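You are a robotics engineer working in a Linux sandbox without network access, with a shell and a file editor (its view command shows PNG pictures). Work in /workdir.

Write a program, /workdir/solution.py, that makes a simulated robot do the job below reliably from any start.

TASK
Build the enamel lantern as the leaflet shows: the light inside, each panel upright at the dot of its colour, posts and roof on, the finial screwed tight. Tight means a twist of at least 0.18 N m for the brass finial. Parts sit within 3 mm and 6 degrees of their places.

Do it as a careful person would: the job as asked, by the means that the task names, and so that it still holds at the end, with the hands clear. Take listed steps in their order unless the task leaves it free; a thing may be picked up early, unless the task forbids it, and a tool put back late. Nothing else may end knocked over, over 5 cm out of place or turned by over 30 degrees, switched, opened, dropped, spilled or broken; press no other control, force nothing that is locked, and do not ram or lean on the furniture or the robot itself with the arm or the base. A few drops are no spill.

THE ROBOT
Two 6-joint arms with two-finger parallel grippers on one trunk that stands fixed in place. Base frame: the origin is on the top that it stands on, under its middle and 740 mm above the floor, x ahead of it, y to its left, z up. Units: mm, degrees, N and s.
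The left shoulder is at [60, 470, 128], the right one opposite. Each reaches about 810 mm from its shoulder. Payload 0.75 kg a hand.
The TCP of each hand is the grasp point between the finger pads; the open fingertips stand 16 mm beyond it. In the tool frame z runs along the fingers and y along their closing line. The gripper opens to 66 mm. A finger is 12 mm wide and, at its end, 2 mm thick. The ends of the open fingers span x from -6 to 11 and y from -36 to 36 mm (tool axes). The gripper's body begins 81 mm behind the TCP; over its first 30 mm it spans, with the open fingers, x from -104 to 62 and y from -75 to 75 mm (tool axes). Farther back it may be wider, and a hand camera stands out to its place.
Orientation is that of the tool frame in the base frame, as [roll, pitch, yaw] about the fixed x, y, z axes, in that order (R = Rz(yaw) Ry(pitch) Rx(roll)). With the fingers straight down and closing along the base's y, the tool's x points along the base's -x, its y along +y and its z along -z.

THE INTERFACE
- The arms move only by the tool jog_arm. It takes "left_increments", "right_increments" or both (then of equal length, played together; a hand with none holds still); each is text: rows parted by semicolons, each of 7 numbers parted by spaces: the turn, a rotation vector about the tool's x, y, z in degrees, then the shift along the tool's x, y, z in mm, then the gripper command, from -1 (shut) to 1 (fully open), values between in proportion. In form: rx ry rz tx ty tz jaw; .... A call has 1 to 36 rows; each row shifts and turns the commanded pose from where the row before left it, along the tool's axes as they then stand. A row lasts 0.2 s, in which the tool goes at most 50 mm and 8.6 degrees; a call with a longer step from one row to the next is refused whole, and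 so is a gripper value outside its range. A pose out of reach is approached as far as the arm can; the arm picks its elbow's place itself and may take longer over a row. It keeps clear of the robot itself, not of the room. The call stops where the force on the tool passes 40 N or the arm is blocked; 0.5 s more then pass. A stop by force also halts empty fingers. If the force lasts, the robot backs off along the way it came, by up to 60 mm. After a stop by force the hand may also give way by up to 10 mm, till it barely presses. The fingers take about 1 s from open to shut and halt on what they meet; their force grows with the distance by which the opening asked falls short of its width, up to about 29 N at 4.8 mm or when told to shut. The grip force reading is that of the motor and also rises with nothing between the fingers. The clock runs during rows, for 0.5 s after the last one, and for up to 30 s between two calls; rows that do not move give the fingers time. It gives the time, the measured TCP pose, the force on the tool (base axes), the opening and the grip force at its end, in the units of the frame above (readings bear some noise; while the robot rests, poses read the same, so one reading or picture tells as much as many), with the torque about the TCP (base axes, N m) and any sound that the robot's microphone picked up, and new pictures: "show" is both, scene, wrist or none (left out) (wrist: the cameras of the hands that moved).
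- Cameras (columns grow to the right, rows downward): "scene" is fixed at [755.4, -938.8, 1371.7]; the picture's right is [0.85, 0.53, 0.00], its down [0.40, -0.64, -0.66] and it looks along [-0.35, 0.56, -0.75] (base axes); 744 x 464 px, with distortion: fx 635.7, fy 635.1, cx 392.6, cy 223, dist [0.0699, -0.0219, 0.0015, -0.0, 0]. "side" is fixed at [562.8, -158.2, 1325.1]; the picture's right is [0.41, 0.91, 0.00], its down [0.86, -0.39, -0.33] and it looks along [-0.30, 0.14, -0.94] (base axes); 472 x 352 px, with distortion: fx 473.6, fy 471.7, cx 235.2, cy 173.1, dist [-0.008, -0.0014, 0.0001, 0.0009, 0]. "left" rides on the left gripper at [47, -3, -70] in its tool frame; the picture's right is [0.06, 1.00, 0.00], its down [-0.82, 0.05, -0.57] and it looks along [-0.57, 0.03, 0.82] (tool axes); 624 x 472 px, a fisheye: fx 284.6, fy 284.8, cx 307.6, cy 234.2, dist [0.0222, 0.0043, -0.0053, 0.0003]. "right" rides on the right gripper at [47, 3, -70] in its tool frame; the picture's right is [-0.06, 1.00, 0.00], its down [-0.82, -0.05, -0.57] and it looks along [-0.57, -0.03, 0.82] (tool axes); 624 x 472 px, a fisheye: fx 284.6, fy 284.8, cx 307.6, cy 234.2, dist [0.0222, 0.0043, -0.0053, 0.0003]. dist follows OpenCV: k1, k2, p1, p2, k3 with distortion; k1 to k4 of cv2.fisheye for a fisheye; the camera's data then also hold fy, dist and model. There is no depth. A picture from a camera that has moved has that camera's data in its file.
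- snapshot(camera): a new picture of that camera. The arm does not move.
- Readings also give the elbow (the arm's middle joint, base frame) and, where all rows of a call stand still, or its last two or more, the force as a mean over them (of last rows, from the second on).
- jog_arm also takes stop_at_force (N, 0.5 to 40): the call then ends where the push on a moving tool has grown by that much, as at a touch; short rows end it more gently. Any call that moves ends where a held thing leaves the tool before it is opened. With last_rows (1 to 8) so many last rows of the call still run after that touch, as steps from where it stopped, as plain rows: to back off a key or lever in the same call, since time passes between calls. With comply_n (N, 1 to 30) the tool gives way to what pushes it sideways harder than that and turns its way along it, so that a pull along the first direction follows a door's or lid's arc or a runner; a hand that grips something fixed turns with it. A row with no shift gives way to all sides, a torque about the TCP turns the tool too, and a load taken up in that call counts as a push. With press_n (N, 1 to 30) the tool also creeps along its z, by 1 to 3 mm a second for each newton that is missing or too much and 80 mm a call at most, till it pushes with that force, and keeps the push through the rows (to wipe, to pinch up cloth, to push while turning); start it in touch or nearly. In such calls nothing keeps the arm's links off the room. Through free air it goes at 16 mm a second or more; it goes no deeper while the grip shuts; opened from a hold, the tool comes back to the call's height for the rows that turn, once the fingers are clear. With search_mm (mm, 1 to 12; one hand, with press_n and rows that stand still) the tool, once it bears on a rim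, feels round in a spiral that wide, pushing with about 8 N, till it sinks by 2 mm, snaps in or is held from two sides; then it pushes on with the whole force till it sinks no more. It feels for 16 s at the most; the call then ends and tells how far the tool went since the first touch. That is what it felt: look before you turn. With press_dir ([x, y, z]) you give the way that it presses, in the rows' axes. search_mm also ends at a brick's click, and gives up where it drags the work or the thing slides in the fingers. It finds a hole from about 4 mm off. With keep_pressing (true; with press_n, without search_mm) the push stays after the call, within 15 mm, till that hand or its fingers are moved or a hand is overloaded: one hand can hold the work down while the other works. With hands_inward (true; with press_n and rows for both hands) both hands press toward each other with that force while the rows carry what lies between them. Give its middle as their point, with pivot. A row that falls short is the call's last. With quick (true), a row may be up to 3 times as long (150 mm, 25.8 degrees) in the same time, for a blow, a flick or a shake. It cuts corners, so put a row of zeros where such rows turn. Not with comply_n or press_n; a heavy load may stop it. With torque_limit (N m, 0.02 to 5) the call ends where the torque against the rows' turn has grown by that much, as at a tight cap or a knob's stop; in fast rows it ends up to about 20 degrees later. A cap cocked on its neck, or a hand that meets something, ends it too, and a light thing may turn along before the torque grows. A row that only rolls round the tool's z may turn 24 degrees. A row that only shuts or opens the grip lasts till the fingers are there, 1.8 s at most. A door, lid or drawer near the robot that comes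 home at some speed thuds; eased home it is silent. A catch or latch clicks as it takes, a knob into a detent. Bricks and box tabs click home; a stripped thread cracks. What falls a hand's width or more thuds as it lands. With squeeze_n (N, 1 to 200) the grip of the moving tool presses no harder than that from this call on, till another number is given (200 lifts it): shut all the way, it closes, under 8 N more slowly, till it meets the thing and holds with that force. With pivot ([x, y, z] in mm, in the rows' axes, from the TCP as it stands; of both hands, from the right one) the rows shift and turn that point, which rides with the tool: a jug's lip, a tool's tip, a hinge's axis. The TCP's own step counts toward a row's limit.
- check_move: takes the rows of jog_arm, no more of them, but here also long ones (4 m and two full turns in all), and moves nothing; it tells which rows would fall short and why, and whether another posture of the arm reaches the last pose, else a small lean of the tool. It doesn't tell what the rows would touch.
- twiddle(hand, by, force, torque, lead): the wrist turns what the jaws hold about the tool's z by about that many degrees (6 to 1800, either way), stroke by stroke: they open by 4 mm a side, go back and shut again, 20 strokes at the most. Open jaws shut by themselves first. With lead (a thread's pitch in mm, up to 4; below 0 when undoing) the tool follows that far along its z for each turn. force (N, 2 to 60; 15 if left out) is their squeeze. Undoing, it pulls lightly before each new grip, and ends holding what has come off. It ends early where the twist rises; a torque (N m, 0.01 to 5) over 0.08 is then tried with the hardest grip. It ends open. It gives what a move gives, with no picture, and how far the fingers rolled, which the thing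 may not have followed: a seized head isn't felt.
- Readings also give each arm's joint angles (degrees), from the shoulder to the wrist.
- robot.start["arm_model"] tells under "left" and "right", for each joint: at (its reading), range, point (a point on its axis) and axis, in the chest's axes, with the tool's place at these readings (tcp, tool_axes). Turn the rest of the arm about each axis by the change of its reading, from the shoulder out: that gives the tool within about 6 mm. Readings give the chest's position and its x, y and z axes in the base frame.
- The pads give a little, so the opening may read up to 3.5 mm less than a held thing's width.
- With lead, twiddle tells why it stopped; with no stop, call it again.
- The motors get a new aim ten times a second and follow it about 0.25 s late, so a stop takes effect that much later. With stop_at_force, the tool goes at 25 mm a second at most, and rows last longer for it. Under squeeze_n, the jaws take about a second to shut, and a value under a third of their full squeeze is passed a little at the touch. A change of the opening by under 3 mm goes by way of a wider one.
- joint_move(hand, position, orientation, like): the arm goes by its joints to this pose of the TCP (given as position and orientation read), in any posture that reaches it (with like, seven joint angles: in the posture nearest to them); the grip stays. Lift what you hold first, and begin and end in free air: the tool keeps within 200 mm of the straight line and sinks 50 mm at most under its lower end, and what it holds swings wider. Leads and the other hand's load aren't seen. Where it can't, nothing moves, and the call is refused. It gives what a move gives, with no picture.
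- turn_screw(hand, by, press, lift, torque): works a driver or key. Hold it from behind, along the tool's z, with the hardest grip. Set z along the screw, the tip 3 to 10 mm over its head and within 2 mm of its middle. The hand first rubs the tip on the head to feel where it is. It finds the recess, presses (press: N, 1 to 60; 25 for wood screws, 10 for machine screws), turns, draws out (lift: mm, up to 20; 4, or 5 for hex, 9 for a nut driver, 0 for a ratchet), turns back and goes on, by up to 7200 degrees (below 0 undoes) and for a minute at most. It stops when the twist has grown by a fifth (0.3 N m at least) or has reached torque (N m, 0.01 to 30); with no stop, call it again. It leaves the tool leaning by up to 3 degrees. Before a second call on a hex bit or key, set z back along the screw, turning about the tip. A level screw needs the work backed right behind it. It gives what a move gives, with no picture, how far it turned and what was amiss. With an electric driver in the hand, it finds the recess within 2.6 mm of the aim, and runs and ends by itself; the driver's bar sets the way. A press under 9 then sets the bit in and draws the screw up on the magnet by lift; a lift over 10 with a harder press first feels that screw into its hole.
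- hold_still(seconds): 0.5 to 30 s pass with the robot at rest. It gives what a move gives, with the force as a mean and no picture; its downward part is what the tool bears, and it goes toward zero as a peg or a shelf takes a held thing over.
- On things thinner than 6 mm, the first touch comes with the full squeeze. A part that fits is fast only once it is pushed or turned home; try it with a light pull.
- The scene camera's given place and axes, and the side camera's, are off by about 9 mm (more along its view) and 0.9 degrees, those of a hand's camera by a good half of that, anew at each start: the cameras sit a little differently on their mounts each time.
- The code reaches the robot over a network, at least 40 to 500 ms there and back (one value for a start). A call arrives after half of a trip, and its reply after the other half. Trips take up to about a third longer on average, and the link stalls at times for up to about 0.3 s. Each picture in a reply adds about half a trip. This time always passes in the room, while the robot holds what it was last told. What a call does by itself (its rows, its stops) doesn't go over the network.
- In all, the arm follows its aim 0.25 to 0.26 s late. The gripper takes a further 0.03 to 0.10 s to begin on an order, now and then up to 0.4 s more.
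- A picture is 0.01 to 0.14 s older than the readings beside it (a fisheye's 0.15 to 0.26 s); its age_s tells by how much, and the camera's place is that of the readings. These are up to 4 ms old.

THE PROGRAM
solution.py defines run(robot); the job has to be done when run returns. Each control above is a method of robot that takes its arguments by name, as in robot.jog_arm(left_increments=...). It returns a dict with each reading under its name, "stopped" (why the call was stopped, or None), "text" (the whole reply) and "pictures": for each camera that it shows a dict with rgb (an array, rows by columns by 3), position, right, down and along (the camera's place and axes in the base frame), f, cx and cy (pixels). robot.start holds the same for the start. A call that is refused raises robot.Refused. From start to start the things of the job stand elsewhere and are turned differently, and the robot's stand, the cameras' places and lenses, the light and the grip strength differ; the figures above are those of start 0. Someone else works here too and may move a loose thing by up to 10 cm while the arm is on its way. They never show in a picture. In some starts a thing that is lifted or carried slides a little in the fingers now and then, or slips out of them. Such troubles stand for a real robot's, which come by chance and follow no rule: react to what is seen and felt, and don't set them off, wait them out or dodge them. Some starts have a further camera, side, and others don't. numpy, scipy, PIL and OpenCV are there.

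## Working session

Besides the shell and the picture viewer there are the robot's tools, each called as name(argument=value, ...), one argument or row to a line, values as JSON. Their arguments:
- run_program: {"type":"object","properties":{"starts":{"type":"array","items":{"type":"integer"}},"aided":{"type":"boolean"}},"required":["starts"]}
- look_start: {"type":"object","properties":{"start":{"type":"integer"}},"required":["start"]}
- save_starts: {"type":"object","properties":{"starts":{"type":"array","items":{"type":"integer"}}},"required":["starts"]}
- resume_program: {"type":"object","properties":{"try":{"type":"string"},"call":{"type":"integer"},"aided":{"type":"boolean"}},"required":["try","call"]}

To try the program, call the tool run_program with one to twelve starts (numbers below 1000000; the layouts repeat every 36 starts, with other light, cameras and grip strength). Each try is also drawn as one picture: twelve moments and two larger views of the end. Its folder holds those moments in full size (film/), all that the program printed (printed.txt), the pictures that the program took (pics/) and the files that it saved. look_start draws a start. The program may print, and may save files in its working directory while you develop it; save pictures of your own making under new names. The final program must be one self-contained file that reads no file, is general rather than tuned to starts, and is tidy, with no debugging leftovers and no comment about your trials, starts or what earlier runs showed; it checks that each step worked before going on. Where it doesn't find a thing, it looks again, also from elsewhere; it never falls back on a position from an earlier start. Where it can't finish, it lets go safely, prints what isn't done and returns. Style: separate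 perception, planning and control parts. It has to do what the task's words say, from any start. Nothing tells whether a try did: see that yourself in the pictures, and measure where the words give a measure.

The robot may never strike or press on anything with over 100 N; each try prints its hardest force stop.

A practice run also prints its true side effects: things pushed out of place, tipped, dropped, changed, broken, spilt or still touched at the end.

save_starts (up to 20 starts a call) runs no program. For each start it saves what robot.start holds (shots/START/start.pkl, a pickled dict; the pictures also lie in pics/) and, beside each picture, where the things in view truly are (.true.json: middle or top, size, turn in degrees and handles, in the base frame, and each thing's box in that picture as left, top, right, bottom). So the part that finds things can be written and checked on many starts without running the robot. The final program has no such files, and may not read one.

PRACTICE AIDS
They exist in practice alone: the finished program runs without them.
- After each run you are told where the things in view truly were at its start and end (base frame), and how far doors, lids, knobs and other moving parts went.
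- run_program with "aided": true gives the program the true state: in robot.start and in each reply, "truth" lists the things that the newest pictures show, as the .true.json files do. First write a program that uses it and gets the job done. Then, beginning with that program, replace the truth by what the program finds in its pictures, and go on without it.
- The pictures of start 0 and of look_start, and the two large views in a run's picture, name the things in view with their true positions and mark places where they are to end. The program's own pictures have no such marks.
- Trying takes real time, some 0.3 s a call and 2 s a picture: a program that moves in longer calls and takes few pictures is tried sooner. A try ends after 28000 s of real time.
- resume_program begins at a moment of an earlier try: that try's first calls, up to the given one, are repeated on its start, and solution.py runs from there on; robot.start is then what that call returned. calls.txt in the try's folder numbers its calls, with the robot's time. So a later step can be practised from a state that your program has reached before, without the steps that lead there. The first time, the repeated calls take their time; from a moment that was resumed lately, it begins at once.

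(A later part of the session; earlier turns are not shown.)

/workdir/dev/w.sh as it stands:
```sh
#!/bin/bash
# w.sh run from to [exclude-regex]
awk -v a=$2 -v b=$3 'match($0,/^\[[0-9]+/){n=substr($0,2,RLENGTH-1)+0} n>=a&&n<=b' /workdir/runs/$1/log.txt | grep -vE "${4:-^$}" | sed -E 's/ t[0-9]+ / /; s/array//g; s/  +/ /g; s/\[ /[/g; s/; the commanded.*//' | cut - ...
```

```bash
cd /workdir; grep -n "MISHAP\|MARK" runs/043_start167/log.txt | tail -14; bash dev/w.sh 043_start167 285 340 '^$' 170
```

```text
132:[95 t394 v66] MARK
153:[107 t439 v73] MARK
174:[119 t487 v80] MARK
227:[163 t650 v102] MARK
251:[176 t705 v110] MARK
363:[231 t981 v145] MISHAP the lantern is not where it was
364:[231 t981 v145] MARK
441:[269 t1175 v170] MISHAP the lantern is not where it was
442:[269 t1175 v170] MARK
450:[274 t1203 v174] MISHAP the lantern is not where it was
451:[274 t1203 v174] MARK
474:[296 t1293 v184] MISHAP the post is not in the fingers
475:[296 t1293 v184] MARK
478:[330 t1413 v213] MISHAP a post is nowhere to be seen
[285 v177] find lantern [-0.4 0.16 0.43 -0.94 -1.37 -2.55]
[287 v178] pick post 0.47 0.16 [0.21 0.11 0.01 -1.24 0.27 -0.05]
[288 v178] at grasp [-0.48 0.01 -0.2 0.39 2.47 -2.12]
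[289 v178] at grasp [0.43 -0.06 0.06 -1.27 -1.51 -0.19]
[291 v179] wider 0.62 0.2 0.71 0.36 [1.89 -2.23 -0.14 1.6 1.34 -4.94]
[291 v179] held 12.6 0.71 0.36 [51.06 0.57 102.9 ] [0.76 -0.47 -4.66]
[291 v179] insert post left [80.11 28.5 67.8 -17.32 70.48 56.81] 24.19
[292 v180] held 12.5 0.71 0.33 [51.43 0.87 102.47] [0.11 0.15 0.24]
[292 v180] base 0.5 51.6 133 [1. -2. 0.15 3.17 1.67 -0.87]
[292 v180] seen [14.6 2.36 59.01]
[293 v181] held 12.3 0.68 0.3 [51.17 0.89 102.51] [0.19 -0.27 0.07]
[293 v181] base 0.52 51.27 119 [-0.52 2.06 -0.38 -2.19 -0.31 2.97]
[293 v181] seen [7.07 0.8 22.03]
[294 v182] held 11.3 0.64 0.39 [52.33 0.92 102.75] [-0.15 0.2 -0.69]
[294 v182] base 0.59 59.45 117 [1.37 0.36 0.35 0.15 0.02 -0.14]
[294 v182] seen [0.27 -1.19 29.34]
[295 v183] held 11.2 0.65 0.37 [51.63 0.51 103.1 ] [0.21 -0.55 -0.03]
[295 v183] base 0.53 58.42 122 [-1.59 -0.39 -0.35 -0.07 0.05 -0.16]
[295 v183] seen [0.09 5.05 25.89]
[296 v184] MISHAP the post is not in the fingers
[296 v184] MARK
[299 v186] find lantern [-0.34 -0.18 0.12 -1.72 -1.14 -2.02]
[303 v189] inspect post False [208.8 -62.25 108.24] [0. -0.02 1. ]
[330 v213] MISHAP a post is nowhere to be seen
[332 v213] END real 1338 cpu 106
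```

View /workdir/runs/043_start167/film.png

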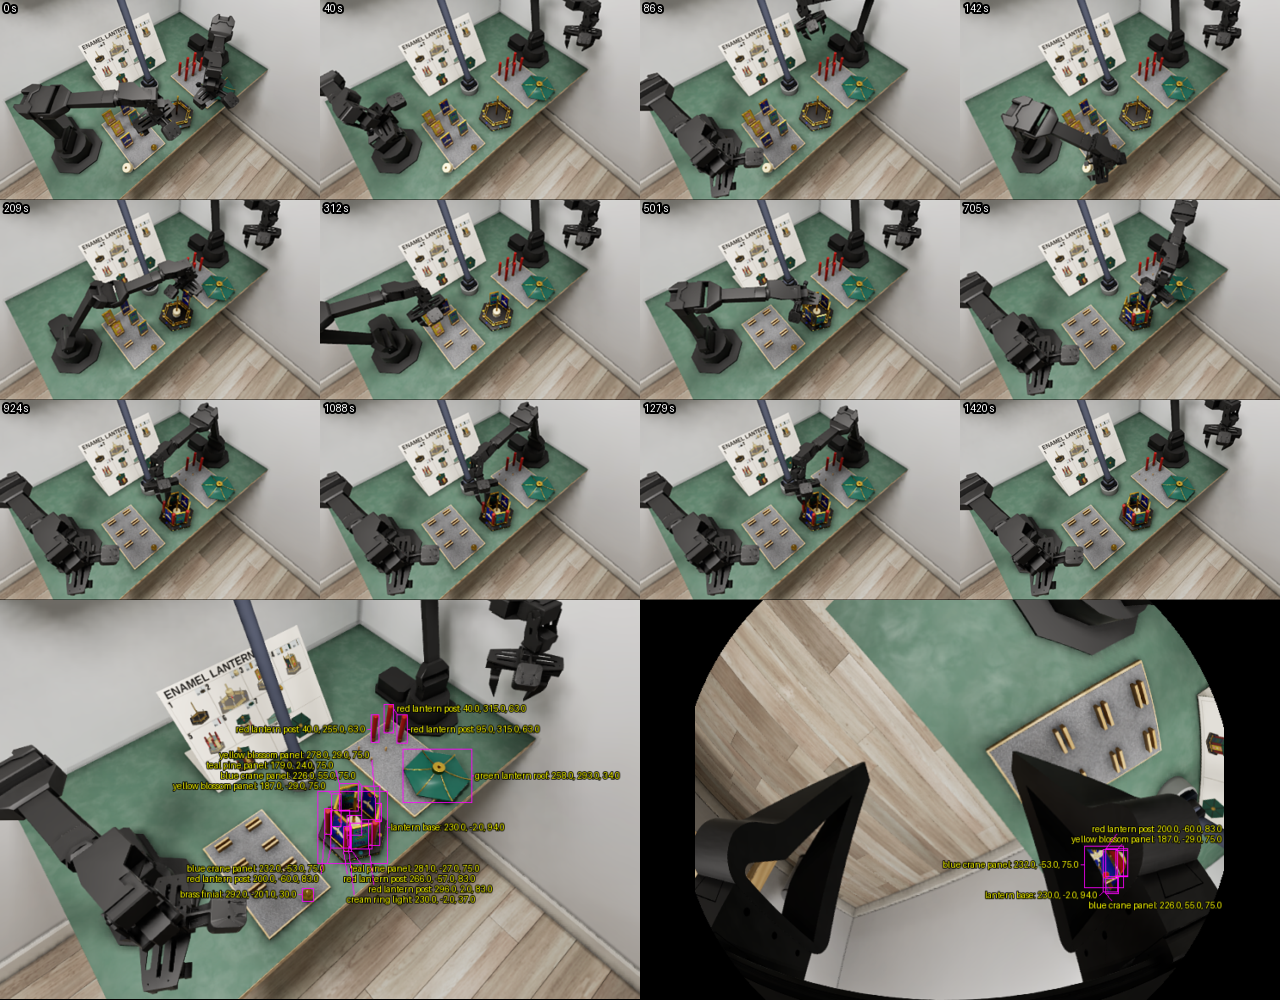

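```bash
cd /workdir; cat src/70_survey.py src/60_control.py
```

```text
class Surveyor:
    """Takes the cameras round and keeps the world up to date with what they see."""
    HALVES = {"right": ((-60, -440), (360, 40)), "left": ((-60, -40), (360, 440))}
    KIT = ((ANY_PANEL, 6, "right"), (POST, 6, "left"), (ROOF, 1, "left"), (LIGHT, 1, "right"), (FINIAL, 1, "right"))

    def __init__(self, hands, world):
        self.hands, self.world = hands, world
        self.hand = hands["left"]  # the one at work; the other is out of its way
        self.overviews = {}

    def use(self, side):
        if self.hand.side != side:
            self.park()
            self.hand = self.hands[side]
        return self.hand

    def arms(self):
        """Both arms, the one at work first."""
        return sorted((hand.arm for hand in self.hands.values()), key=lambda arm: arm is not self.hand.arm)

    def park(self):
        self.hand.travel(self.hand.router(self.world), self.hand.arm.rest)

    def visit(self, postures):
        hand, router = self.hand, self.hand.router(self.world)
        if not postures:
            raise Trouble(f"the {hand.side} camera finds no place to look from")
        return [hand.travel(router, joints, look=True) for joints in tour(hand.joints, postures)]

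    def look_round(self, target, distance, count, **angles):
        """Views of a point from so many sides."""
        self.hand.spread()
        return self.visit(viewpoints(self.hand.router(self.world), self.hand.joints, target, distance, count, **angles))

    def look_over(self, side, xs=(110, 240)):
        """Takes new views of this half of the table."""
        hand = self.use(side)
        hand.spread()
        router = Router(hand.arm, [TABLE, *FIXTURES, World.UNSEEN], FULL_OPENING)
        self.overviews[side] = self.visit([joints for x in xs for joints in viewpoints(
            router, hand.joints, np.array([x, -245.0 * hand.arm.sign, 50]), 330, 3, leans=(-20, 0, 20))])

    def glimpse_base(self):
        """Finds the bare base roughly: the view that shows it, and its pose there."""
        for target in np.array([(230, 0, 20), (170, 60, 20), (280, -60, 20), (170, -60, 20), (280, 60, 20)], float):
            view, = self.look_round(target, 330, 1, leans=(0, 15))
            fit = spot_base(view, target, 150)
            if fit:
                return view, fit.pose
        raise Trouble("the base is nowhere to be seen")

    def sight_base(self, side):
        """Looks at the bare base from several sides, which also shows where the camera sits on the
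        hand.  Returns the views that show the base, each with its fit."""
        hand = self.use(side)
        first, pose = self.glimpse_base()
        options = [first.joints] + look_options(hand.router(self.world), np.r_[pose[:2, 3], 20], 325)
        views = [first] + self.visit(spread_out(options, np.array(options) * [3, 1, 1, 1.5, 1, 0.5], 6)[1:])
        if not calibrate_mount(hand.arm, views):
            raise Trouble(f"the {side} camera does not show its fingers clearly")
        found = [(view, fit) for view in views if (fit := spot_base(view, pose[:3, 3], 70))]
        if len(found) < 4:
            raise Trouble(f"the {side} camera does not show the base clearly")
        return found

    def calibrate(self):
        """Finds the errors of both arms, the base and its dots, and takes the first overviews."""
        found = []
        for side in self.hands:
            found += self.sight_base(side)
            self.look_over(side)
        views, fits = zip(*found)
        arms = [hand.arm for hand in self.hands.values()]
        pose, errors = calibrate_arms(arms, views, fits)
        log('cal', errors, twist(pose))
        if any(np.median([error for error, view in zip(errors, views) if view.arm is arm]) > 5 for arm in arms):
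            raise Trouble("the views of the base do not agree")
        self.world.set_base(pose)
        self.world.dots = deal_colours(self.dot_shares(views))
        for view in itertools.chain(*self.overviews.values()):
            view.refresh()

    def dot_shares(self, views):
        pose = self.world.base_pose
        blockers = [BASE.rod.moved(pose), *self.world.thing_solids()]
        return np.array([colour_shares(carry(pose, BASE.dot(k)), Z, views, blockers) for k in range(6)])

    def seek(self, part, count, side, stances):
        """The poses of so many parts that are not yet accounted for.  Looks on this side first, and
        takes more overviews, from other places, where those at hand do not do."""
        poses, sides = [], sorted(self.hands, key=lambda other: other != side)
        for xs, side in itertools.product(((110, 240), (170, 290)), sides):
            if xs != (110, 240) or side not in self.overviews:
                self.look_over(side, xs)
            known = self.world.solids() + [solid.moved(pose) for pose in poses for solid in part.solids]
            poses += find_parts(part, count - len(poses), self.overviews[side], stances, *self.HALVES[side], known)
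            if len(poses) == count:
                return poses
        raise Trouble(f"a {part.name} is nowhere to be seen")

    def take_stock(self):
        world = self.world
        world.things = []
        for part, count, side in self.KIT:
            world.things += [Thing(part, pose) for pose in self.seek(part, count, side, part.rests())]
        views, panels = [*itertools.chain(*self.overviews.values())], world.loose(ANY_PANEL)
        shares = [colour_shares(carry(panel.pose, panel.part.enamel), panel.pose[:3, 0], views, world.solids(panel))
                  for panel in panels]
        for panel, colour in zip(panels, deal_colours(shares)):
            panel.part = PANELS[colour]
        world.clutter = [thing.part.holder.moved(thing.pose) for thing in world.things if thing.part.holder]
        world.spots = plain_spots(views, world.solids())
        log('stock', world.dots, *[f"\n   {t} {t.middle} {t.pose[:3, 2]}" for t in world.things])

    def nearer_side(self, point):
        return min(self.hands, key=lambda side: norm(self.hands[side].arm.shoulder - point) + 60 * (side != self.hand.side))

    def inspect(self, thing, span):
        """Looks from near by and from three sides for a thing that may lie any way round."""
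        part, middle = thing.part, thing.middle
        self.use(self.nearer_side(middle))
        views = self.look_round(middle, 145 + 2 * part.solids[0].half.max(), 3, leans=(-25, 0, 20), rolls=(-25, 0, 25))
        pose = find_stance(part, middle, span, views, self.world.solids(thing))
        if pose is not None:
            thing.pose, thing.lost = pose, False
        log('inspect', thing, pose is not None, thing.middle, thing.pose[:3, 2])

    def locate(self, thing):
        """Finds a thing near where it was last seen, else anywhere on the table."""
        thing.lost = True
        self.inspect(thing, 45)
        if thing.lost:
            self.overviews = {}
            part = thing.part
            thing.pose, = self.seek(part, 1, self.nearer_side(thing.middle), part.rests(fallen=True))
            self.inspect(thing, 30)
        if thing.lost:
            raise Trouble(f"the {thing} cannot be made out")

    def see_base(self, view):
        """Finds the base anew, so that it is known as this hand sees it here."""
        world, load = self.world, self.hand.thing
        if load is not None and load.part is LIGHT:  # it hides the rod, which is what shows the tilt
            guess, spread = world.base_pose, (0.05, 0.05, 1, 3, 3, 2)
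        else:
            guess, spread = world.anchor, (0.4, 0.4, 0.5, 2, 2, 1)
        fit = fit_edges(BASE, guess, [view], spread, (9, *WIDE), world.thing_solids())
        note('base', view, BASE, fit.pose)
        log('  base', fit.share, fit.support, fit.sought, twist(inv(world.base_pose) @ fit.pose))
        if fit.confirms:
            world.set_base(fit.pose, plainly=fit.support > 90)
        return fit

    def see_roof(self, view, roof):
        fit = fit_edges(ROOF, roof.pose, [view], [0.5, 0.5, 2, 3, 3, 2], (9, *WIDE), self.world.thing_solids(roof))
        note('roof', view, ROOF, fit.pose)
        log('  roof', fit.share, fit.support, fit.sought, twist(inv(roof.pose) @ fit.pose))
        return fit

    def see_lantern(self, view):
        """Finds the lantern anew from above: by its base, or by its roof once that is on.  Where too
        little of it shows, it is taken to be where it was."""
        world, roof = self.world, self.world.roof
        fit = self.see_roof(view, roof) if roof else self.see_base(view)
        if fit.refutes:
            raise Trouble("the lantern is not where it was")
        if roof and fit.confirms:
            world.set_base(shifted(world.base_pose, fit.pose[:3, 3] - roof.pose[:3, 3]))
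            world.set_seat(roof, fit.pose)

    def find_lantern(self):
        """Finds the lantern again where it may have been pushed."""
        world, hand, roof = self.world, self.hand, self.world.roof
        shape, pose = (ROOF, roof.pose) if roof else (BASE, world.base_pose)
        riders = [] if roof else world.riders()
        for distance in (300, 350):
            views = self.look_round(pose[:3, 3] + 40 * Z, distance, 2, leans=(-30, -15, 0),
                                    asides=(-32, 32) if hand.thing else (0,))
            for view in reversed(views):
                load = [solid.moved(view.tool @ hand.held) for solid in hand.thing.part.solids] if hand.thing else []
                found = find_pushed(shape, pose, view, riders, load)
                log('find lantern', None if found is None else twist(inv(pose) @ found))
                if found is not None:
                    world.set_base(found @ inv(pose) @ world.base_pose)
                    return None if roof else self.turn_by_dots(views)
        raise Trouble("the base is nowhere to be seen")

    def turn_by_dots(self, views):
        """Gives the base, which looks the same every 60 degrees, the turn that its dots show."""
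        world, shares = self.world, self.dot_shares(views)
        columns = [ENAMELS.index(colour) for colour in world.dots]
        sixths = max(range(-2, 4), key=lambda k: np.roll(shares, -k, 0)[range(6), columns].sum() - 0.3 * abs(k))
        world.set_base(world.base_pose @ spun(60 * sixths))

    def look_sides(self):
        """Views of the lantern's sides.  Once posts hide its far side, both cameras go round."""
        for arm in self.arms()[:2 if self.world.fitted(Post) else 1]:
            self.use(arm.side)
            yield from self.look_round(carry(self.world.base_pose, 85 * Z), 250, 3, leans=(-35, -20), rolls=(-10, 0, 10))

    def lean_scores(self, view):
        world = self.world
        return np.array([lean_scores(panel.part, panel.pose, view, world.solids(panel))
                         for panel in world.fitted(Panel)]).reshape(-1, len(LEANS))

    def audit(self):
        """Looks the open lantern over and returns the panels that lean.  Parts that are gone count as lost."""
        world, leans, reds = self.world, 0, 0
        panels, posts = world.fitted(Panel), world.fitted(Post)
        for view in self.look_sides():
            if self.see_base(view).confirms:
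                leans += self.lean_scores(view)
                reds += np.array([presence(POST, post.pose, view, world.solids(post)) for post in posts])
        if not np.any(leans):
            raise Trouble("the lantern is not where it was")
        log('leans', [(int(bearing(p.pose[:3, 3] - world.base_pose[:3, 3]) % 360), float(LEANS[s.argmax()] * np.sign(p.seat[:3, 0] @ p.seat[:3, 3])), round(float(s.max()), 1)) for p, s in zip(panels, leans)], 'reds', reds.T)
        gone = [post for post, (red, shown) in zip(posts, reds) if shown > 0.5 and red < 0.25 * shown]
        gone += [panel for panel, scores in zip(panels, leans) if scores.max() < 0.6]
        for thing in gone:
            thing.seat, thing.lost = None, True
        if gone:
            raise Trouble(f"a {gone[0]} is gone from the lantern")
        return [panel for panel, scores in zip(panels, leans) if abs(LEANS[scores.argmax()]) > 1.4]

    def audit_roofed(self):
        """Finds how the roof sits, and returns the panels that plainly lean under it."""
        world, roof, leans, shifts = self.world, self.world.roof, 0, []
        roof.seat = spun(bearing(roof.seat[:3, 0])) @ frame(position=ROOF.SEAT * Z)
        for view in self.look_sides():
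            fit = fit_edges(Roofed(world.riders()), levelled(world.base_pose), [view], [0.4, 0.4, 1, 3, 3, 2], (9, *WIDE))
            if fit.confirms:
                world.set_base(fit.pose)
                leans += self.lean_scores(view)
                shifts += roof_shift(view, world.base_pose, roof.seat, world.thing_solids())
        if not shifts:
            raise Trouble("the lantern is not where it was")
        world.set_seat(roof, roof.pose @ motion(np.median(shifts, 0)))
        margins = leans[:, np.abs(LEANS) > 3].max(1) - leans[:, np.abs(LEANS) < 2].max(1)
        log('roofed', margins, len(shifts), twist(roof.seat) - [0, 0, 0, 0, 0, ROOF.SEAT], wrapped(bearing(roof.seat[:3, 0]), 60))
        return [panel for panel, margin in zip(world.fitted(Panel), margins) if margin > 0.4]
# ----------------------------------------------------------------------------------------------
# Control
# ----------------------------------------------------------------------------------------------

# How far each joint trails its command because of friction.
PLAY = np.array([0.4, 0.8, 0.45, 0.25, 0.3, 0.4])
SWING = np.array([0.6, 0.5, 0.5, 0.6, 0.6, 0.8])  # how far each swings out to take up that play
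MOST_SAG = 25.0  # a hand that ends farther from its aim has met something


class Hand:
    """Drives one arm through lists of joint readings, making up for the joints' friction."""

    def __init__(self, robot, side):
        self.robot, self.side = robot, side
        self.arm = Arm(side, robot.start)
        self.read(robot.start)
        self.aim = self.joints  # the readings that the present command should lead to
        self.slack = np.zeros(6)  # which way each joint trails, from -1 to 1
        self.asked_opening = FULL_OPENING
        self.thing, self.held = None, None  # what is in the fingers, and its pose in the tool frame
        self.imprint = None  # how a panel looked there when it was first seen

    def read(self, reply):
        self.reply = reply
        self.joints = self.arm.drawn_joints(self.arm.read_pose(reply))
        self.opening = reply[self.side + "_opening"]

    @property
    def pose(self):
        return self.arm.pose(self.joints)

    @property
    def wrist(self):
        """The last joint's angle, counted about the tool's z axis."""
        return self.arm.sign * self.aim[5]

    @property
    def twisting(self):
        """The torque with which the motor turns the tool about its z axis."""
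        return -self.pose[:3, 2] @ self.reply[self.side + "_ft_torque"]

    @property
    def loaded(self):
        """Whether the opening is that of the thing which should be in the fingers."""
        return self.thing is not None and abs(self.opening - self.thing.part.width + 1) < 4

    def router(self, world):
        if self.thing is None:
            return Router(self.arm, world.obstacles(), self.asked_opening)
        return carrier(self.arm, world, self.thing, self.held)

    def view(self):
        """The picture that came with the last reply."""
        return View(self.arm, self.joints, self.opening, self.reply["pictures"][self.side])

    def rows(self, path):
        rows, before = [], self.arm.drawn_pose(self.aim + PLAY * self.slack)
        for joints in path:
            self.slack = np.clip(self.slack + (joints - self.aim) / 0.08, -1, 1)
            self.aim = joints
            pose = self.arm.drawn_pose(joints + PLAY * self.slack)
            rows.append(np.r_[twist(inv(before) @ pose), self.asked_opening / FULL_OPENING * 2 - 1])
            before = pose
        return np.array(rows)

    def play(self, path, heed=1.0, look=False, **options):
        """Goes through the readings, one a row.  Later moves make up for the share `heed` of the miss
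        at the end: all of it after a long move, half after a repeated one, none after a touch."""
        aim, slack = self.aim, self.slack
        rows = self.rows([*path, *[path[-1]] * 5] if look else path)
        if norm(rows[:, :3], axis=1).max() > 8.5 or norm(rows[:, 3:6], axis=1).max() > 49:
            options["quick"] = True
        for first in range(0, len(rows), 36):
            if look and first + 36 >= len(rows):
                options["show"] = "wrist"
            text = ";".join(" ".join(f"{value:.4f}" for value in row) for row in rows[first:first + 36])
            try:
                self.read(self.robot.jog_arm(**{self.side + "_increments": text}, **options))
            except self.robot.Refused as refusal:
                self.aim, self.slack = self.joints if first else aim, slack
                raise Trouble(f"the {self.side} arm does not move: {refusal}") from refusal
            if self.reply["stopped"]:
                self.aim, self.slack = self.joints, np.zeros(6)
                raise Stop(f"the {self.side} arm {self.reply['stopped']}")
        if heed and norm((self.arm.pose(self.aim) - self.pose)[:3, 3]) > MOST_SAG:
            raise Stop(f"the {self.side} arm is held back")
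        self.aim = self.aim + heed * (self.joints - self.aim)
        return self.view() if look else None

    def paced(self, leg, speed=1.0):
        """Rows along a leg that begin and end gently."""
        leg = np.array(leg)
        length = sum(rows_needed(self.arm, a, b) for a, b in zip(leg, leg[1:])) / speed
        count = int(np.ceil(length + min(2, 2 * np.sqrt(length))))
        pace = np.minimum(np.minimum(np.arange(count) + 1, count - np.arange(count)), 3)
        at = np.cumsum(pace) / pace.sum() * (len(leg) - 1)
        return list(np.array([np.interp(at, np.arange(len(leg)), column) for column in leg.T]).T)

    def travel(self, router, goal, speed=1.0, look=False):
        legs = router.any_route(self.joints, goal)
        if legs is None:
            raise Trouble(f"there is no free way for the {self.side} arm")
        return self.play([joints for leg in legs for joints in self.paced(leg, speed)], look=look)

    def reach(self, pose):
        joints = self.arm.joints(pose, spare=-4)
        if joints is None:
            raise Trouble(f"the {self.side} arm does not reach that far")
        return joints

    def line(self, start, poses, pitch):
        """Rows from these readings straight through the poses, about pitch apart."""
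        path = [start]
        for pose in poses:
            step = twist(inv(self.arm.pose(path[-1])) @ pose)
            leg = straight(self.arm, path[-1], pose, int(max(norm(step[3:]), 3 * norm(step[:3])) / pitch) + 1)
            if leg is None:
                raise Trouble(f"the {self.side} arm does not reach that far")
            path += leg[1:]
        return path[1:]

    def slide(self, poses, pitch, **options):
        return self.play(self.line(self.aim, poses, pitch), **options)

    def run_in(self, poses, back=(), **options):
        """Goes by way of `back` to the first pose, swings out a little and comes slowly through the
        rest.  Each joint so arrives from one side, and friction acts the same on every try."""
        first = self.reach(poses[0])
        ahead = self.line(first, poses[1:], 2.5)
        way = np.where(ahead[len(ahead) // 2] - first < -0.1, -1, 1)
        swing = [first - part * SWING * way for part in (0.5, 1, 1, 0.67, 0.33, 0)]
        return self.play(self.line(self.aim, [*back, poses[0]], 7) + swing + ahead, **options)

    def arrive(self, router, pose):
        """Travels to a pose and comes the last of the way slowly from above; returns the view there."""
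        goal = self.reach(pose)
        above = self.arm.joints(shifted(pose, 10 * Z), spare=-3)
        if above is None or router.clearance(above) < min(router.clearance(goal), 4):
            return self.travel(router, goal, look=True)
        self.travel(router, above)
        return self.run_in([self.arm.pose(above), pose], look=True)

    def rise(self, height, **options):
        """Goes straight up by that much, or as far as the arm reaches."""
        start = self.pose
        while height > 3 and self.arm.joints(shifted(start, height * Z), spare=-3) is None:
            height -= 3
        return self.slide([shifted(start, height * Z)], 5, **options)

    def sink(self, depth, pitch):
        """Lowers the command by that much, whether the hand can follow or not."""
        self.slide([shifted(self.arm.pose(self.aim), -depth * Z)], pitch, heed=0)

    def roll(self, angle, pace, about=np.zeros(3), advance=0.0, **options):
        """Turns the hand about a line along its fingers through a point in the tool frame."""
        start = self.arm.pose(self.aim) @ frame(position=about)
        path = [self.reach(start @ spun(part * angle) @ frame(position=part * advance * Z - about))
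                for part in np.linspace(0, 1, int(abs(angle) / pace) + 2)[1:]]
        self.play(path, heed=0, **options)

    def spread(self):
        """Lets empty fingers open fully with the next move, which clears the camera's view."""
        if self.thing is None:
            self.asked_opening = FULL_OPENING

    def pause(self):
        """Lets the arm come to rest."""
        self.play([self.aim] * 5, heed=0)

    def set_opening(self, opening):
        self.asked_opening = min(opening, FULL_OPENING)
        self.play([self.aim], heed=0)
```

```bash
cd /workdir; bash dev/w.sh 043_start167 176 285 '^$' 150 | head -220
```

```text
[176 v110] base 0.76 74.63 124 [-0.09 0.19 0.02 -0.01 -0.23 0.23]
[176 v110] RELEASED 0.61 0.62 [0.08 0.08 -0.21 0.01 -0.44 0.24]
[176 v110] MARK
[178 v111] pick post 0.82 0.67 [0.05 0.11 0.02 2.81 -1.22 0.91]
[179 v111] at grasp [0.16 -0.01 0.53 1.23 0.27 0.12]
[181 v112] held 14.3 0.64 0.53 [44.53 -0.3 98.48] [-0.41 -0.16 0.46]
[181 v112] insert post left [81.2 27.79 70.63 -19.43 68.95 59.15] 25.23
[182 v113] held 14.3 0.6 0.54 [44.77 0. 98.39] [-0.02 0.19 -0.01]
[182 v113] base 0.64 81.61 146 [0.25 0.24 -0.3 0.02 -0.3 1.99]
[182 v113] seen [13.7 -0.13 42.37]
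[183 v114] held 14.3 0.55 0.39 [44.82 0.04 98.62] [-0.12 0.17 -0.24]
[183 v114] base 0.64 60.04 112 [1.51 0.36 0.4 -0.1 0.47 -0.53]
[183 v114] seen [6.6 0.52 28.7 ]
[184 v115] held 14.3 0.44 0.47 [44.87 0.12 98.62] [0.01 0.05 -0.02]
[184 v115] base 0.67 64.06 115 [-0.07 -0.07 0.07 0.1 -0.49 0.09]
[184 v115] seen [1.7 -0.39 27.81]
[185 v116] held 14.3 0.53 0.49 [44.91 0.24 98.62] [0.02 0.08 -0.02]
[185 v116] base 0.64 61.14 115 [0.06 0.06 -0.15 -0.02 0.33 -0.08]
[185 v116] seen [0.57 1.55 29.06]
[186 v116] tried [3.05 9.02 24.44] [0.6, -5.8, 11.5]
[188 v117] held 14.3 0.53 0.4 [43.93 0.52 98.36] [0.74 -0.59 0.66]
[188 v117] base 0.58 59.43 116 [-1.26 -0.22 -0.3 -0.26 -0.03 0.17]
[188 v117] seen [8.13 3.56 27.64]
[189 v118] held 14.3 0.54 0.44 [43.67 0.36 98.64] [0.02 -0.07 -0.14]
[189 v118] base 0.59 61.62 118 [0.8 0.02 0.35 0.26 -0.13 0.23]
[189 v118] seen [0.62 1.41 28.03]
[190 v118] tried [2.01 5.13 24.42] [0.1, -4.7, 11.9]
[192 v119] held 14.3 0.62 0.45 [44.82 0.21 97.36] [-0.38 0.19 0.68]
[192 v119] base 0.52 53.12 123 [-0.78 -0.18 -0.34 -0.34 -0.08 0.35]
[192 v119] seen [9.64 1.26 27.1 ]
[193 v120] held 14.3 0.52 0.41 [44.8 0.12 97.56] [-0.1 0.11 -0.17]
[193 v120] base 0.57 56.4 115 [0.99 0.34 0.34 0.31 0.23 -0.62]
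[193 v120] seen [2.23 2.29 28.09]
[194 v121] held 14.3 0.55 0.45 [44.52 -0.11 97.92] [-0.05 -0.16 -0.21]
[194 v121] base 0.52 51.54 118 [0.39 0.1 -0.01 -0.12 -0.3 0.02]
[194 v121] seen [0.61 2.3 28.03]
[195 v121] tried [2.18 7.02 25.01] [0.8, -1.8, 8.2]
[197 v122] held 14.3 0.53 0.41 [47.09 0.33 96.36] [-0.93 1.24 0.32]
[197 v122] base 0.45 41.95 110 [-1.42 -0.35 -0.44 -0.27 -0.07 0.38]
[197 v122] seen [5.93 -1.51 26.22]
[198 v123] held 14.3 0.52 0.43 [47.16 0.47 96.27] [0.07 0.09 0.06]
[198 v123] base 0.61 54.72 109 [0.26 0.07 0.2 0.13 0.11 -0.2 ]
[198 v123] seen [0.34 -2.45 28.46]
[199 v124] held 14.3 0.55 0.46 [47.21 0.47 96.39] [-0.07 0.11 -0.13]
[199 v124] base 0.58 54.56 110 [0.13 0.03 0.06 -0.14 0.16 0. ]
[199 v124] seen [0.61 -1.63 29.31]
[200 v125] held 14.3 0.52 0.44 [47.27 0.42 96.33] [-0.03 -0.03 0.03]
[200 v125] base 0.56 53.54 108 [0.13 -0.1 0.06 0.1 -0.18 -0.1 ]
[200 v125] seen [0.67 -2.04 26.72]
[201 v126] held 14.3 0.52 0.45 [47.19 0.24 96.51] [-0.11 -0.06 -0.13]
[201 v126] base 0.54 52.32 109 [-0.17 0.24 0.13 -0.16 -0.14 0.86]
[201 v126] seen [0.58 -1.98 27.55]
[202 v127] held 14.3 0.57 0.48 [47.19 0.15 96.68] [-0.13 0.04 -0.15]
[202 v127] base 0.58 54.84 107 [0.14 -0.14 -0.11 0.42 0.17 -0.78]
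[202 v127] seen [0.8 -1.31 30.38]
[203 v127] tried [1.86 2.9 24.16] [0.4, -3.5, 11.3]
[205 v128] held 14.3 0.56 0.36 [47.77 -0.26 96. ] [-0.36 0. 0.34]
[205 v128] base 0.44 39.53 108 [1.03 0.21 0.27 -0.03 0.25 -0.12]
[205 v128] seen [5.96 1.21 25.56]
[206 v129] held 14.3 0.58 0.45 [47.62 -0.33 96.2 ] [0.02 -0.06 -0.1 ]
[206 v129] base 0.59 56.38 112 [0.37 0.13 0.02 0.15 0.34 -0.17]
[206 v129] seen [-0.63 2.93 30.23]
[207 v129] tried [0.85 6.7 24.53] [0.6, -4.1, 10.6]
[209 v130] held 14.3 0.59 0.45 [49.44 0.19 94.64] [-0.44 0.84 0.56]
[209 v130] base 0.5 43.54 106 [-0.84 -0.41 -0.16 -0.09 -0.36 0.51]
[209 v130] seen [9.25 -2.01 29.5 ]
[210 v131] held 14.3 0.55 0.46 [49.29 0.22 94.76] [0.12 -0.02 -0.04]
[210 v131] base 0.58 51.05 104 [0.29 0.27 0.05 -0.29 0.29 -0.2 ]
[210 v131] seen [0.9 -1.93 28.9 ]
[211 v131] tried [2.38 2.97 24.4 ] [-0.8, -2.8, 10.0]
[213 v132] held 14.3 0.57 0.41 [51.94 0.36 93.18] [-1.2 1.31 0.16]
[213 v132] base 0.51 46.17 103 [0.77 -0.06 0.12 0.17 -0.31 -0.12]
[213 v132] seen [4.12 -3.58 27.45]
[214 v133] held 14.3 0.56 0.47 [51.93 0.51 93.31] [0.01 0.15 -0.11]
[214 v133] base 0.56 49.51 103 [-0.27 0.06 0.12 0.3 0.36 0.01]
[214 v133] seen [0.41 1.24 28.07]
[215 v134] held 14.3 0.62 0.5 [51.65 0.21 93.46] [-0.03 -0.16 0. ]
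[215 v134] base 0.6 53.92 106 [-0.15 0.12 -0.09 -0.38 0.04 -0.22]
[215 v134] seen [-0.57 2.61 30.7 ]
[216 v135] held 14.3 0.6 0.48 [51.49 0.07 93.69] [-0. -0.13 -0.11]
[216 v135] base 0.56 53.19 105 [-0.07 -0.1 -0.1 0.27 0.17 -0.1 ]
[216 v135] seen [0.23 1.26 29.71]
[217 v136] held 14.3 0.56 0.47 [51.37 -0.05 93.87] [-0.06 -0.09 -0.1 ]
[217 v136] base 0.58 53.52 106 [0.07 0.02 -0.01 -0.1 -0.06 0.06]
[217 v136] seen [-0.24 2.47 27.65]
[218 v137] held 14.3 0.59 0.45 [51.04 -0.31 94.17] [0. -0.23 -0.1 ]
[218 v137] base 0.55 50.4 104 [-0.1 -0.05 0.03 0.18 -0.16 -0.05]
[218 v137] seen [-0.22 1.25 29.1 ]
[219 v137] tried [1.27 5.48 24.59] [0.4, -5.4, 10.3]
[221 v138] held 14.3 0.58 0.46 [49.67 -0.89 94.49] [0.55 -1.11 0.38]
[221 v138] base 0.46 43.58 112 [0.87 0.12 0.28 -0.37 0.07 -0.03]
[221 v138] seen [6.78 2.62 30.36]
[222 v139] held 14.3 0.57 0.44 [49.63 -0.6 94.39] [0.24 0.09 0.12]
[222 v139] base 0.45 35.57 102 [-0.23 -0.14 0.17 0.35 -1.05 0.1 ]
[222 v139] seen [2.37 -0.17 25.78]
[223 v140] held 14.3 0.53 0.42 [49.66 -0.41 94.36] [0.07 0.14 0.01]
[223 v140] base 0.42 36.94 103 [0.31 0.25 -0.16 -0.29 1.12 -0.26]
[223 v140] seen [2.11 0.93 30.94]
[224 v140] tried [4.28 8.41 25.19] [0.2, -5.8, 13.7]
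[226 v141] held 14.3 0.59 0.43 [52.79 0.07 91.89] [-1.18 1.53 0.69]
[226 v141] base 0.4 35.58 100 [-1.21 -0. -0.52 -0.32 1.01 0.77]
[226 v141] seen [6.58 0.01 27.85]
[227 v142] held 14.3 0.59 0.49 [52.61 0.21 92.05] [0.15 0.06 -0.04]
[227 v142] base 0.45 39.36 102 [0.18 0.07 -0.46 -0.63 1.22 0.58]
[227 v142] seen [-0.68 5.65 28.89]
[228 v143] held 14.3 0.57 0.49 [52.63 0.26 92. ] [0.03 -0.01 0.03]
[228 v143] base 0.51 45.28 105 [-0.33 0.07 0.19 0.57 -0.09 -0.58]
[228 v143] seen [-0.72 2.19 27.14]
[229 v144] held 14.3 0.54 0.47 [52.58 0.21 92.04] [0.02 -0.08 -0.02]
[229 v144] base 0.49 44.45 105 [0.15 0.1 0.02 -0.01 0.2 -0.13]
[229 v144] seen [-0.09 3.62 26.76]
[230 v144] tried [-0.25 6.37 17.17] [-0.6, -1.9, 2.7]
[231 v145] held 14.3 0.5 0.48 [52.24 -0.05 92.39] [-0.04 -0.21 -0.13]
[231 v145] base 0.27 22.39 98 [-0.08 -0.13 -0.46 0.66 -1.02 -1.2 ]
[231 v145] MISHAP the lantern is not where it was
[231 v145] MARK
[234 v147] find lantern [-0.66 -0.53 -0.78 -1.61 1.32 -3.15]
[234 v147] insert post left [82.67 27.05 74.02 -24.44 65.65 62.79] 29.89
[235 v148] held 14.3 0.65 0.48 [51.18 -0.01 92.98] [0.75 -0.71 0.01]
[235 v148] base 0.54 53.68 122 [-0.7 0.06 0.22 1.56 -1.73 3.96]
[235 v148] seen [14.16 -1.9 46.92]
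[236 v149] held 14.3 0.58 0.42 [51.11 -0. 93.12] [0.15 -0.14 -0.08]
[236 v149] base 0.44 43.81 107 [0.12 0.26 0.13 -0.11 0.12 -0.41]
[236 v149] seen [6.26 2.23 28.47]
[237 v150] held 14.3 0.57 0.48 [51.05 0.1 93.17] [0.06 0.05 -0.02]
[237 v150] base 0.61 55.65 104 [0.71 0.37 0.3 -0.16 0.2 -0.67]
[237 v150] seen [0.3 0.6 27.42]
[238 v150] tried [2.92 5.92 25.26] [0.5, -4.3, 11.7]
[240 v151] held 14.3 0.57 0.41 [51.19 -0.31 92.7 ] [-0.21 -0.14 0.35]
[240 v151] base 0.47 42.15 103 [-0.51 -0.23 -0.15 -0.11 -0.36 0.28]
[240 v151] seen [8.69 -0.5 26.63]
[241 v152] held 14.3 0.6 0.49 [51.11 -0.2 92.8 ] [0.08 0.05 -0.05]
[241 v152] base 0.56 54.22 108 [0.6 0.27 0.2 0.2 0.31 -0.51]
[241 v152] seen [0.5 1.21 32.24]
[242 v153] held 14.3 0.55 0.48 [51.1 -0.21 92.86] [-0.06 0.01 -0.04]
[242 v153] base 0.53 47.29 105 [0.23 -0. 0.03 0.09 0.26 0.29]
[242 v153] seen [-0.09 0.41 28.52]
[243 v153] tried [1.92 4.92 25.19] [-0.3, -2.9, 9.1]
[245 v154] held 14.3 0.57 0.41 [53.25 0.37 91.34] [-0.69 1.17 0.3 ]
[245 v154] base 0.47 41.5 104 [-0.89 -0.17 -0.22 -0.09 -0.23 0.53]
[245 v154] seen [6.4 0.78 26.69]
[246 v155] held 14.3 0.59 0.42 [53.19 0.36 91.4 ] [0.02 -0.01 -0.03]
[246 v155] base 0.49 45.45 109 [0.03 -0.05 -0.03 -0.09 -0.19 -0.45]
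[246 v155] seen [4.64 3.54 28.09]
[247 v156] held 14.3 0.53 0.47 [53.18 0.4 91.43] [0.03 0.02 -0.02]
[247 v156] base 0.48 42.17 100 [0.01 -0. -0.01 0.1 0.42 0.26]
[247 v156] seen [2.09 3.32 26.64]
[248 v157] held 14.3 0.56 0.48 [53.18 0.43 91.39] [0.03 -0.02 0.03]
[248 v157] base 0.55 50.5 103 [0.67 0.19 0.33 0.09 -0.01 -0.35]
[248 v157] seen [1.43 1.76 29.2 ]
[249 v157] tried [2.81 5.63 25.35] [-0.3, -1.4, 9.9]
[251 v158] held 14.3 0.54 0.39 [54.64 0.38 90.24] [-0.61 0.54 0.26]
[251 v158] base 0.46 39.72 101 [-0.65 -0.22 -0.44 -0.48 -0.35 0.32]
[251 v158] seen [5.54 -0.1 29.65]
[252 v159] held 14.3 0.55 0.43 [54.65 0.45 90.38] [-0.06 0.12 -0.12]
[252 v159] base 0.56 41.65 93 [0.36 -0.1 -0.05 -0.12 0.03 0.22]
[252 v159] seen [1.48 -1.32 24.25]
[253 v160] held 14.3 0.54 0.45 [54.68 0.47 90.42] [-0.02 0.05 -0.05]
[253 v160] base 0.56 47.35 97 [0.05 0.08 0.25 0.62 -0.04 -0.27]
[253 v160] seen [1.7 -2.4 28.12]
[254 v161] held 14.3 0.53 0.44 [54.66 0.54 90.46] [0.01 0.07 -0.02]
[254 v161] base 0.6 42.76 91 [-0.22 0.03 -0.04 -1.57 -0.5 1.09]
[254 v161] seen [-0.27 -1.68 23.23]
[255 v162] held 14.3 0.54 0.46 [54.62 0.24 90.18] [-0.2 -0.08 0.26]
[255 v162] base 0.55 46.09 95 [0.08 0.07 0.05 1.52 0.44 -1.27]
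[255 v162] seen [0.14 -2.07 28.46]
[256 v163] held 14.3 0.52 0.44 [54.64 0.25 90.2 ] [-0.04 0.06 -0.03]
[256 v163] base 0.55 41.45 91 [-0.02 0.03 -0.08 -0.31 0.17 -0.16]
[256 v163] seen [1.08 -1.63 27.36]
[257 v163] tried [2.39 1.87 25.47] [-0.3, -1.1, 8.0]
[259 v164] held 14.3 0.57 0.41 [56.74 0.47 88.77] [-0.86 0.99 0.13]
[259 v164] base 0.44 38.31 100 [-0.25 -0.18 -0.15 0.11 -0.41 0.5 ]
[259 v164] seen [5.1 0.91 29.61]
[260 v165] held 14.3 0.54 0.49 [56.68 0.43 88.86] [-0.04 0.03 -0.04]
[260 v165] base 0.47 41.09 104 [0.64 -0.6 -0.37 -1.02 -0.18 0.83]
[260 v165] seen [-1.5 4.95 25.55]
[261 v166] held 14.3 0.57 0.5 [56.72 0.48 88.83] [-0.02 0.08 0. ]
[261 v166] base 0.54 43.86 96 [-0.27 0.58 0.56 1.16 0.18 -0.62]
[261 v166] seen [1.75 0.9 28.27]
[262 v167] held 14.3 0.55 0.51 [56.69 0.43 88.95] [-0.02 -0.04 -0.08]
[262 v167] base 0.52 42.25 96 [0.14 -0.01 0.05 0.1 0.15 0.1 ]
[262 v167] seen [0.12 3.23 27.28]
[263 v167] tried [1.26 8.22 25.27] [0.4, -6.6, 11.3]
[265 v168] held 14.3 0.56 0.46 [58.7 0.13 87.15] [-1.01 0.76 0.44]
[265 v168] base 0.37 26.76 92 [-0.71 -0.43 -0.32 0.2 -0.16 0.41]
[265 v168] seen [8.74 -2.7 31.09]
[266 v169] held 14.3 0.52 0.46 [58.57 -0.08 87.34] [-0.1 -0.07 -0.1 ]
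[266 v169] base 0.44 29.55 86 [-0.15 -0.16 -0.16 -0.2 -0.27 0.12]
[266 v169] seen [1.18 -0.16 25.87]
[267 v169] tried [2.51 3.93 25.42] [-0.3, -3.9, 10.7]
[269 v170] held 14.3 0.52 0.45 [60.5 0.3 85.8] [-0.75 1.07 0.21]
[269 v170] base 0.26 20.42 91 [0.58 0.15 -0.33 -3.56 -0.8 -1.16]
[269 v170] MISHAP the lantern is not where it was
[269 v170] MARK
[272 v172] find lantern [-0.34 -0.41 -0.74 -0.78 1.67 -3.51]
[272 v172] insert post left [84.09 25.63 78.53 -31.15 61.46 68.62] 35.14
[273 v173] held 14.3 0.6 0.47 [61.62 0.62 85.27] [-0.11 0.4 -0.21]
[273 v173] base 0.49 41.0 99 [-0.56 0.15 0.43 0.99 -1.73 4.01]
[273 v173] seen [12.86 -3.12 49.24]
[274 v174] held 14.3 0.54 0.41 [61.53 0.48 85.37] [0.02 -0.19 -0.03]
[274 v174] base 0.32 23.43 84 [0.46 0.22 0.08 -2.99 -1.58 -1.1 ]
[274 v174] MISHAP the lantern is not where it was
[274 v174] MARK
[277 v175] held 14.3 0.56 0.5 [61.65 0.76 85.5 ] [0.08 0.25 -0.18]
[279 v175] set down 10.0 [120.35 -60.47 6.28]
[280 v175] set down 0 [120.24 -62.69 1.3 ]
[285 v177] find lantern [-0.4 0.16 0.43 -0.94 -1.37 -2.55]
```

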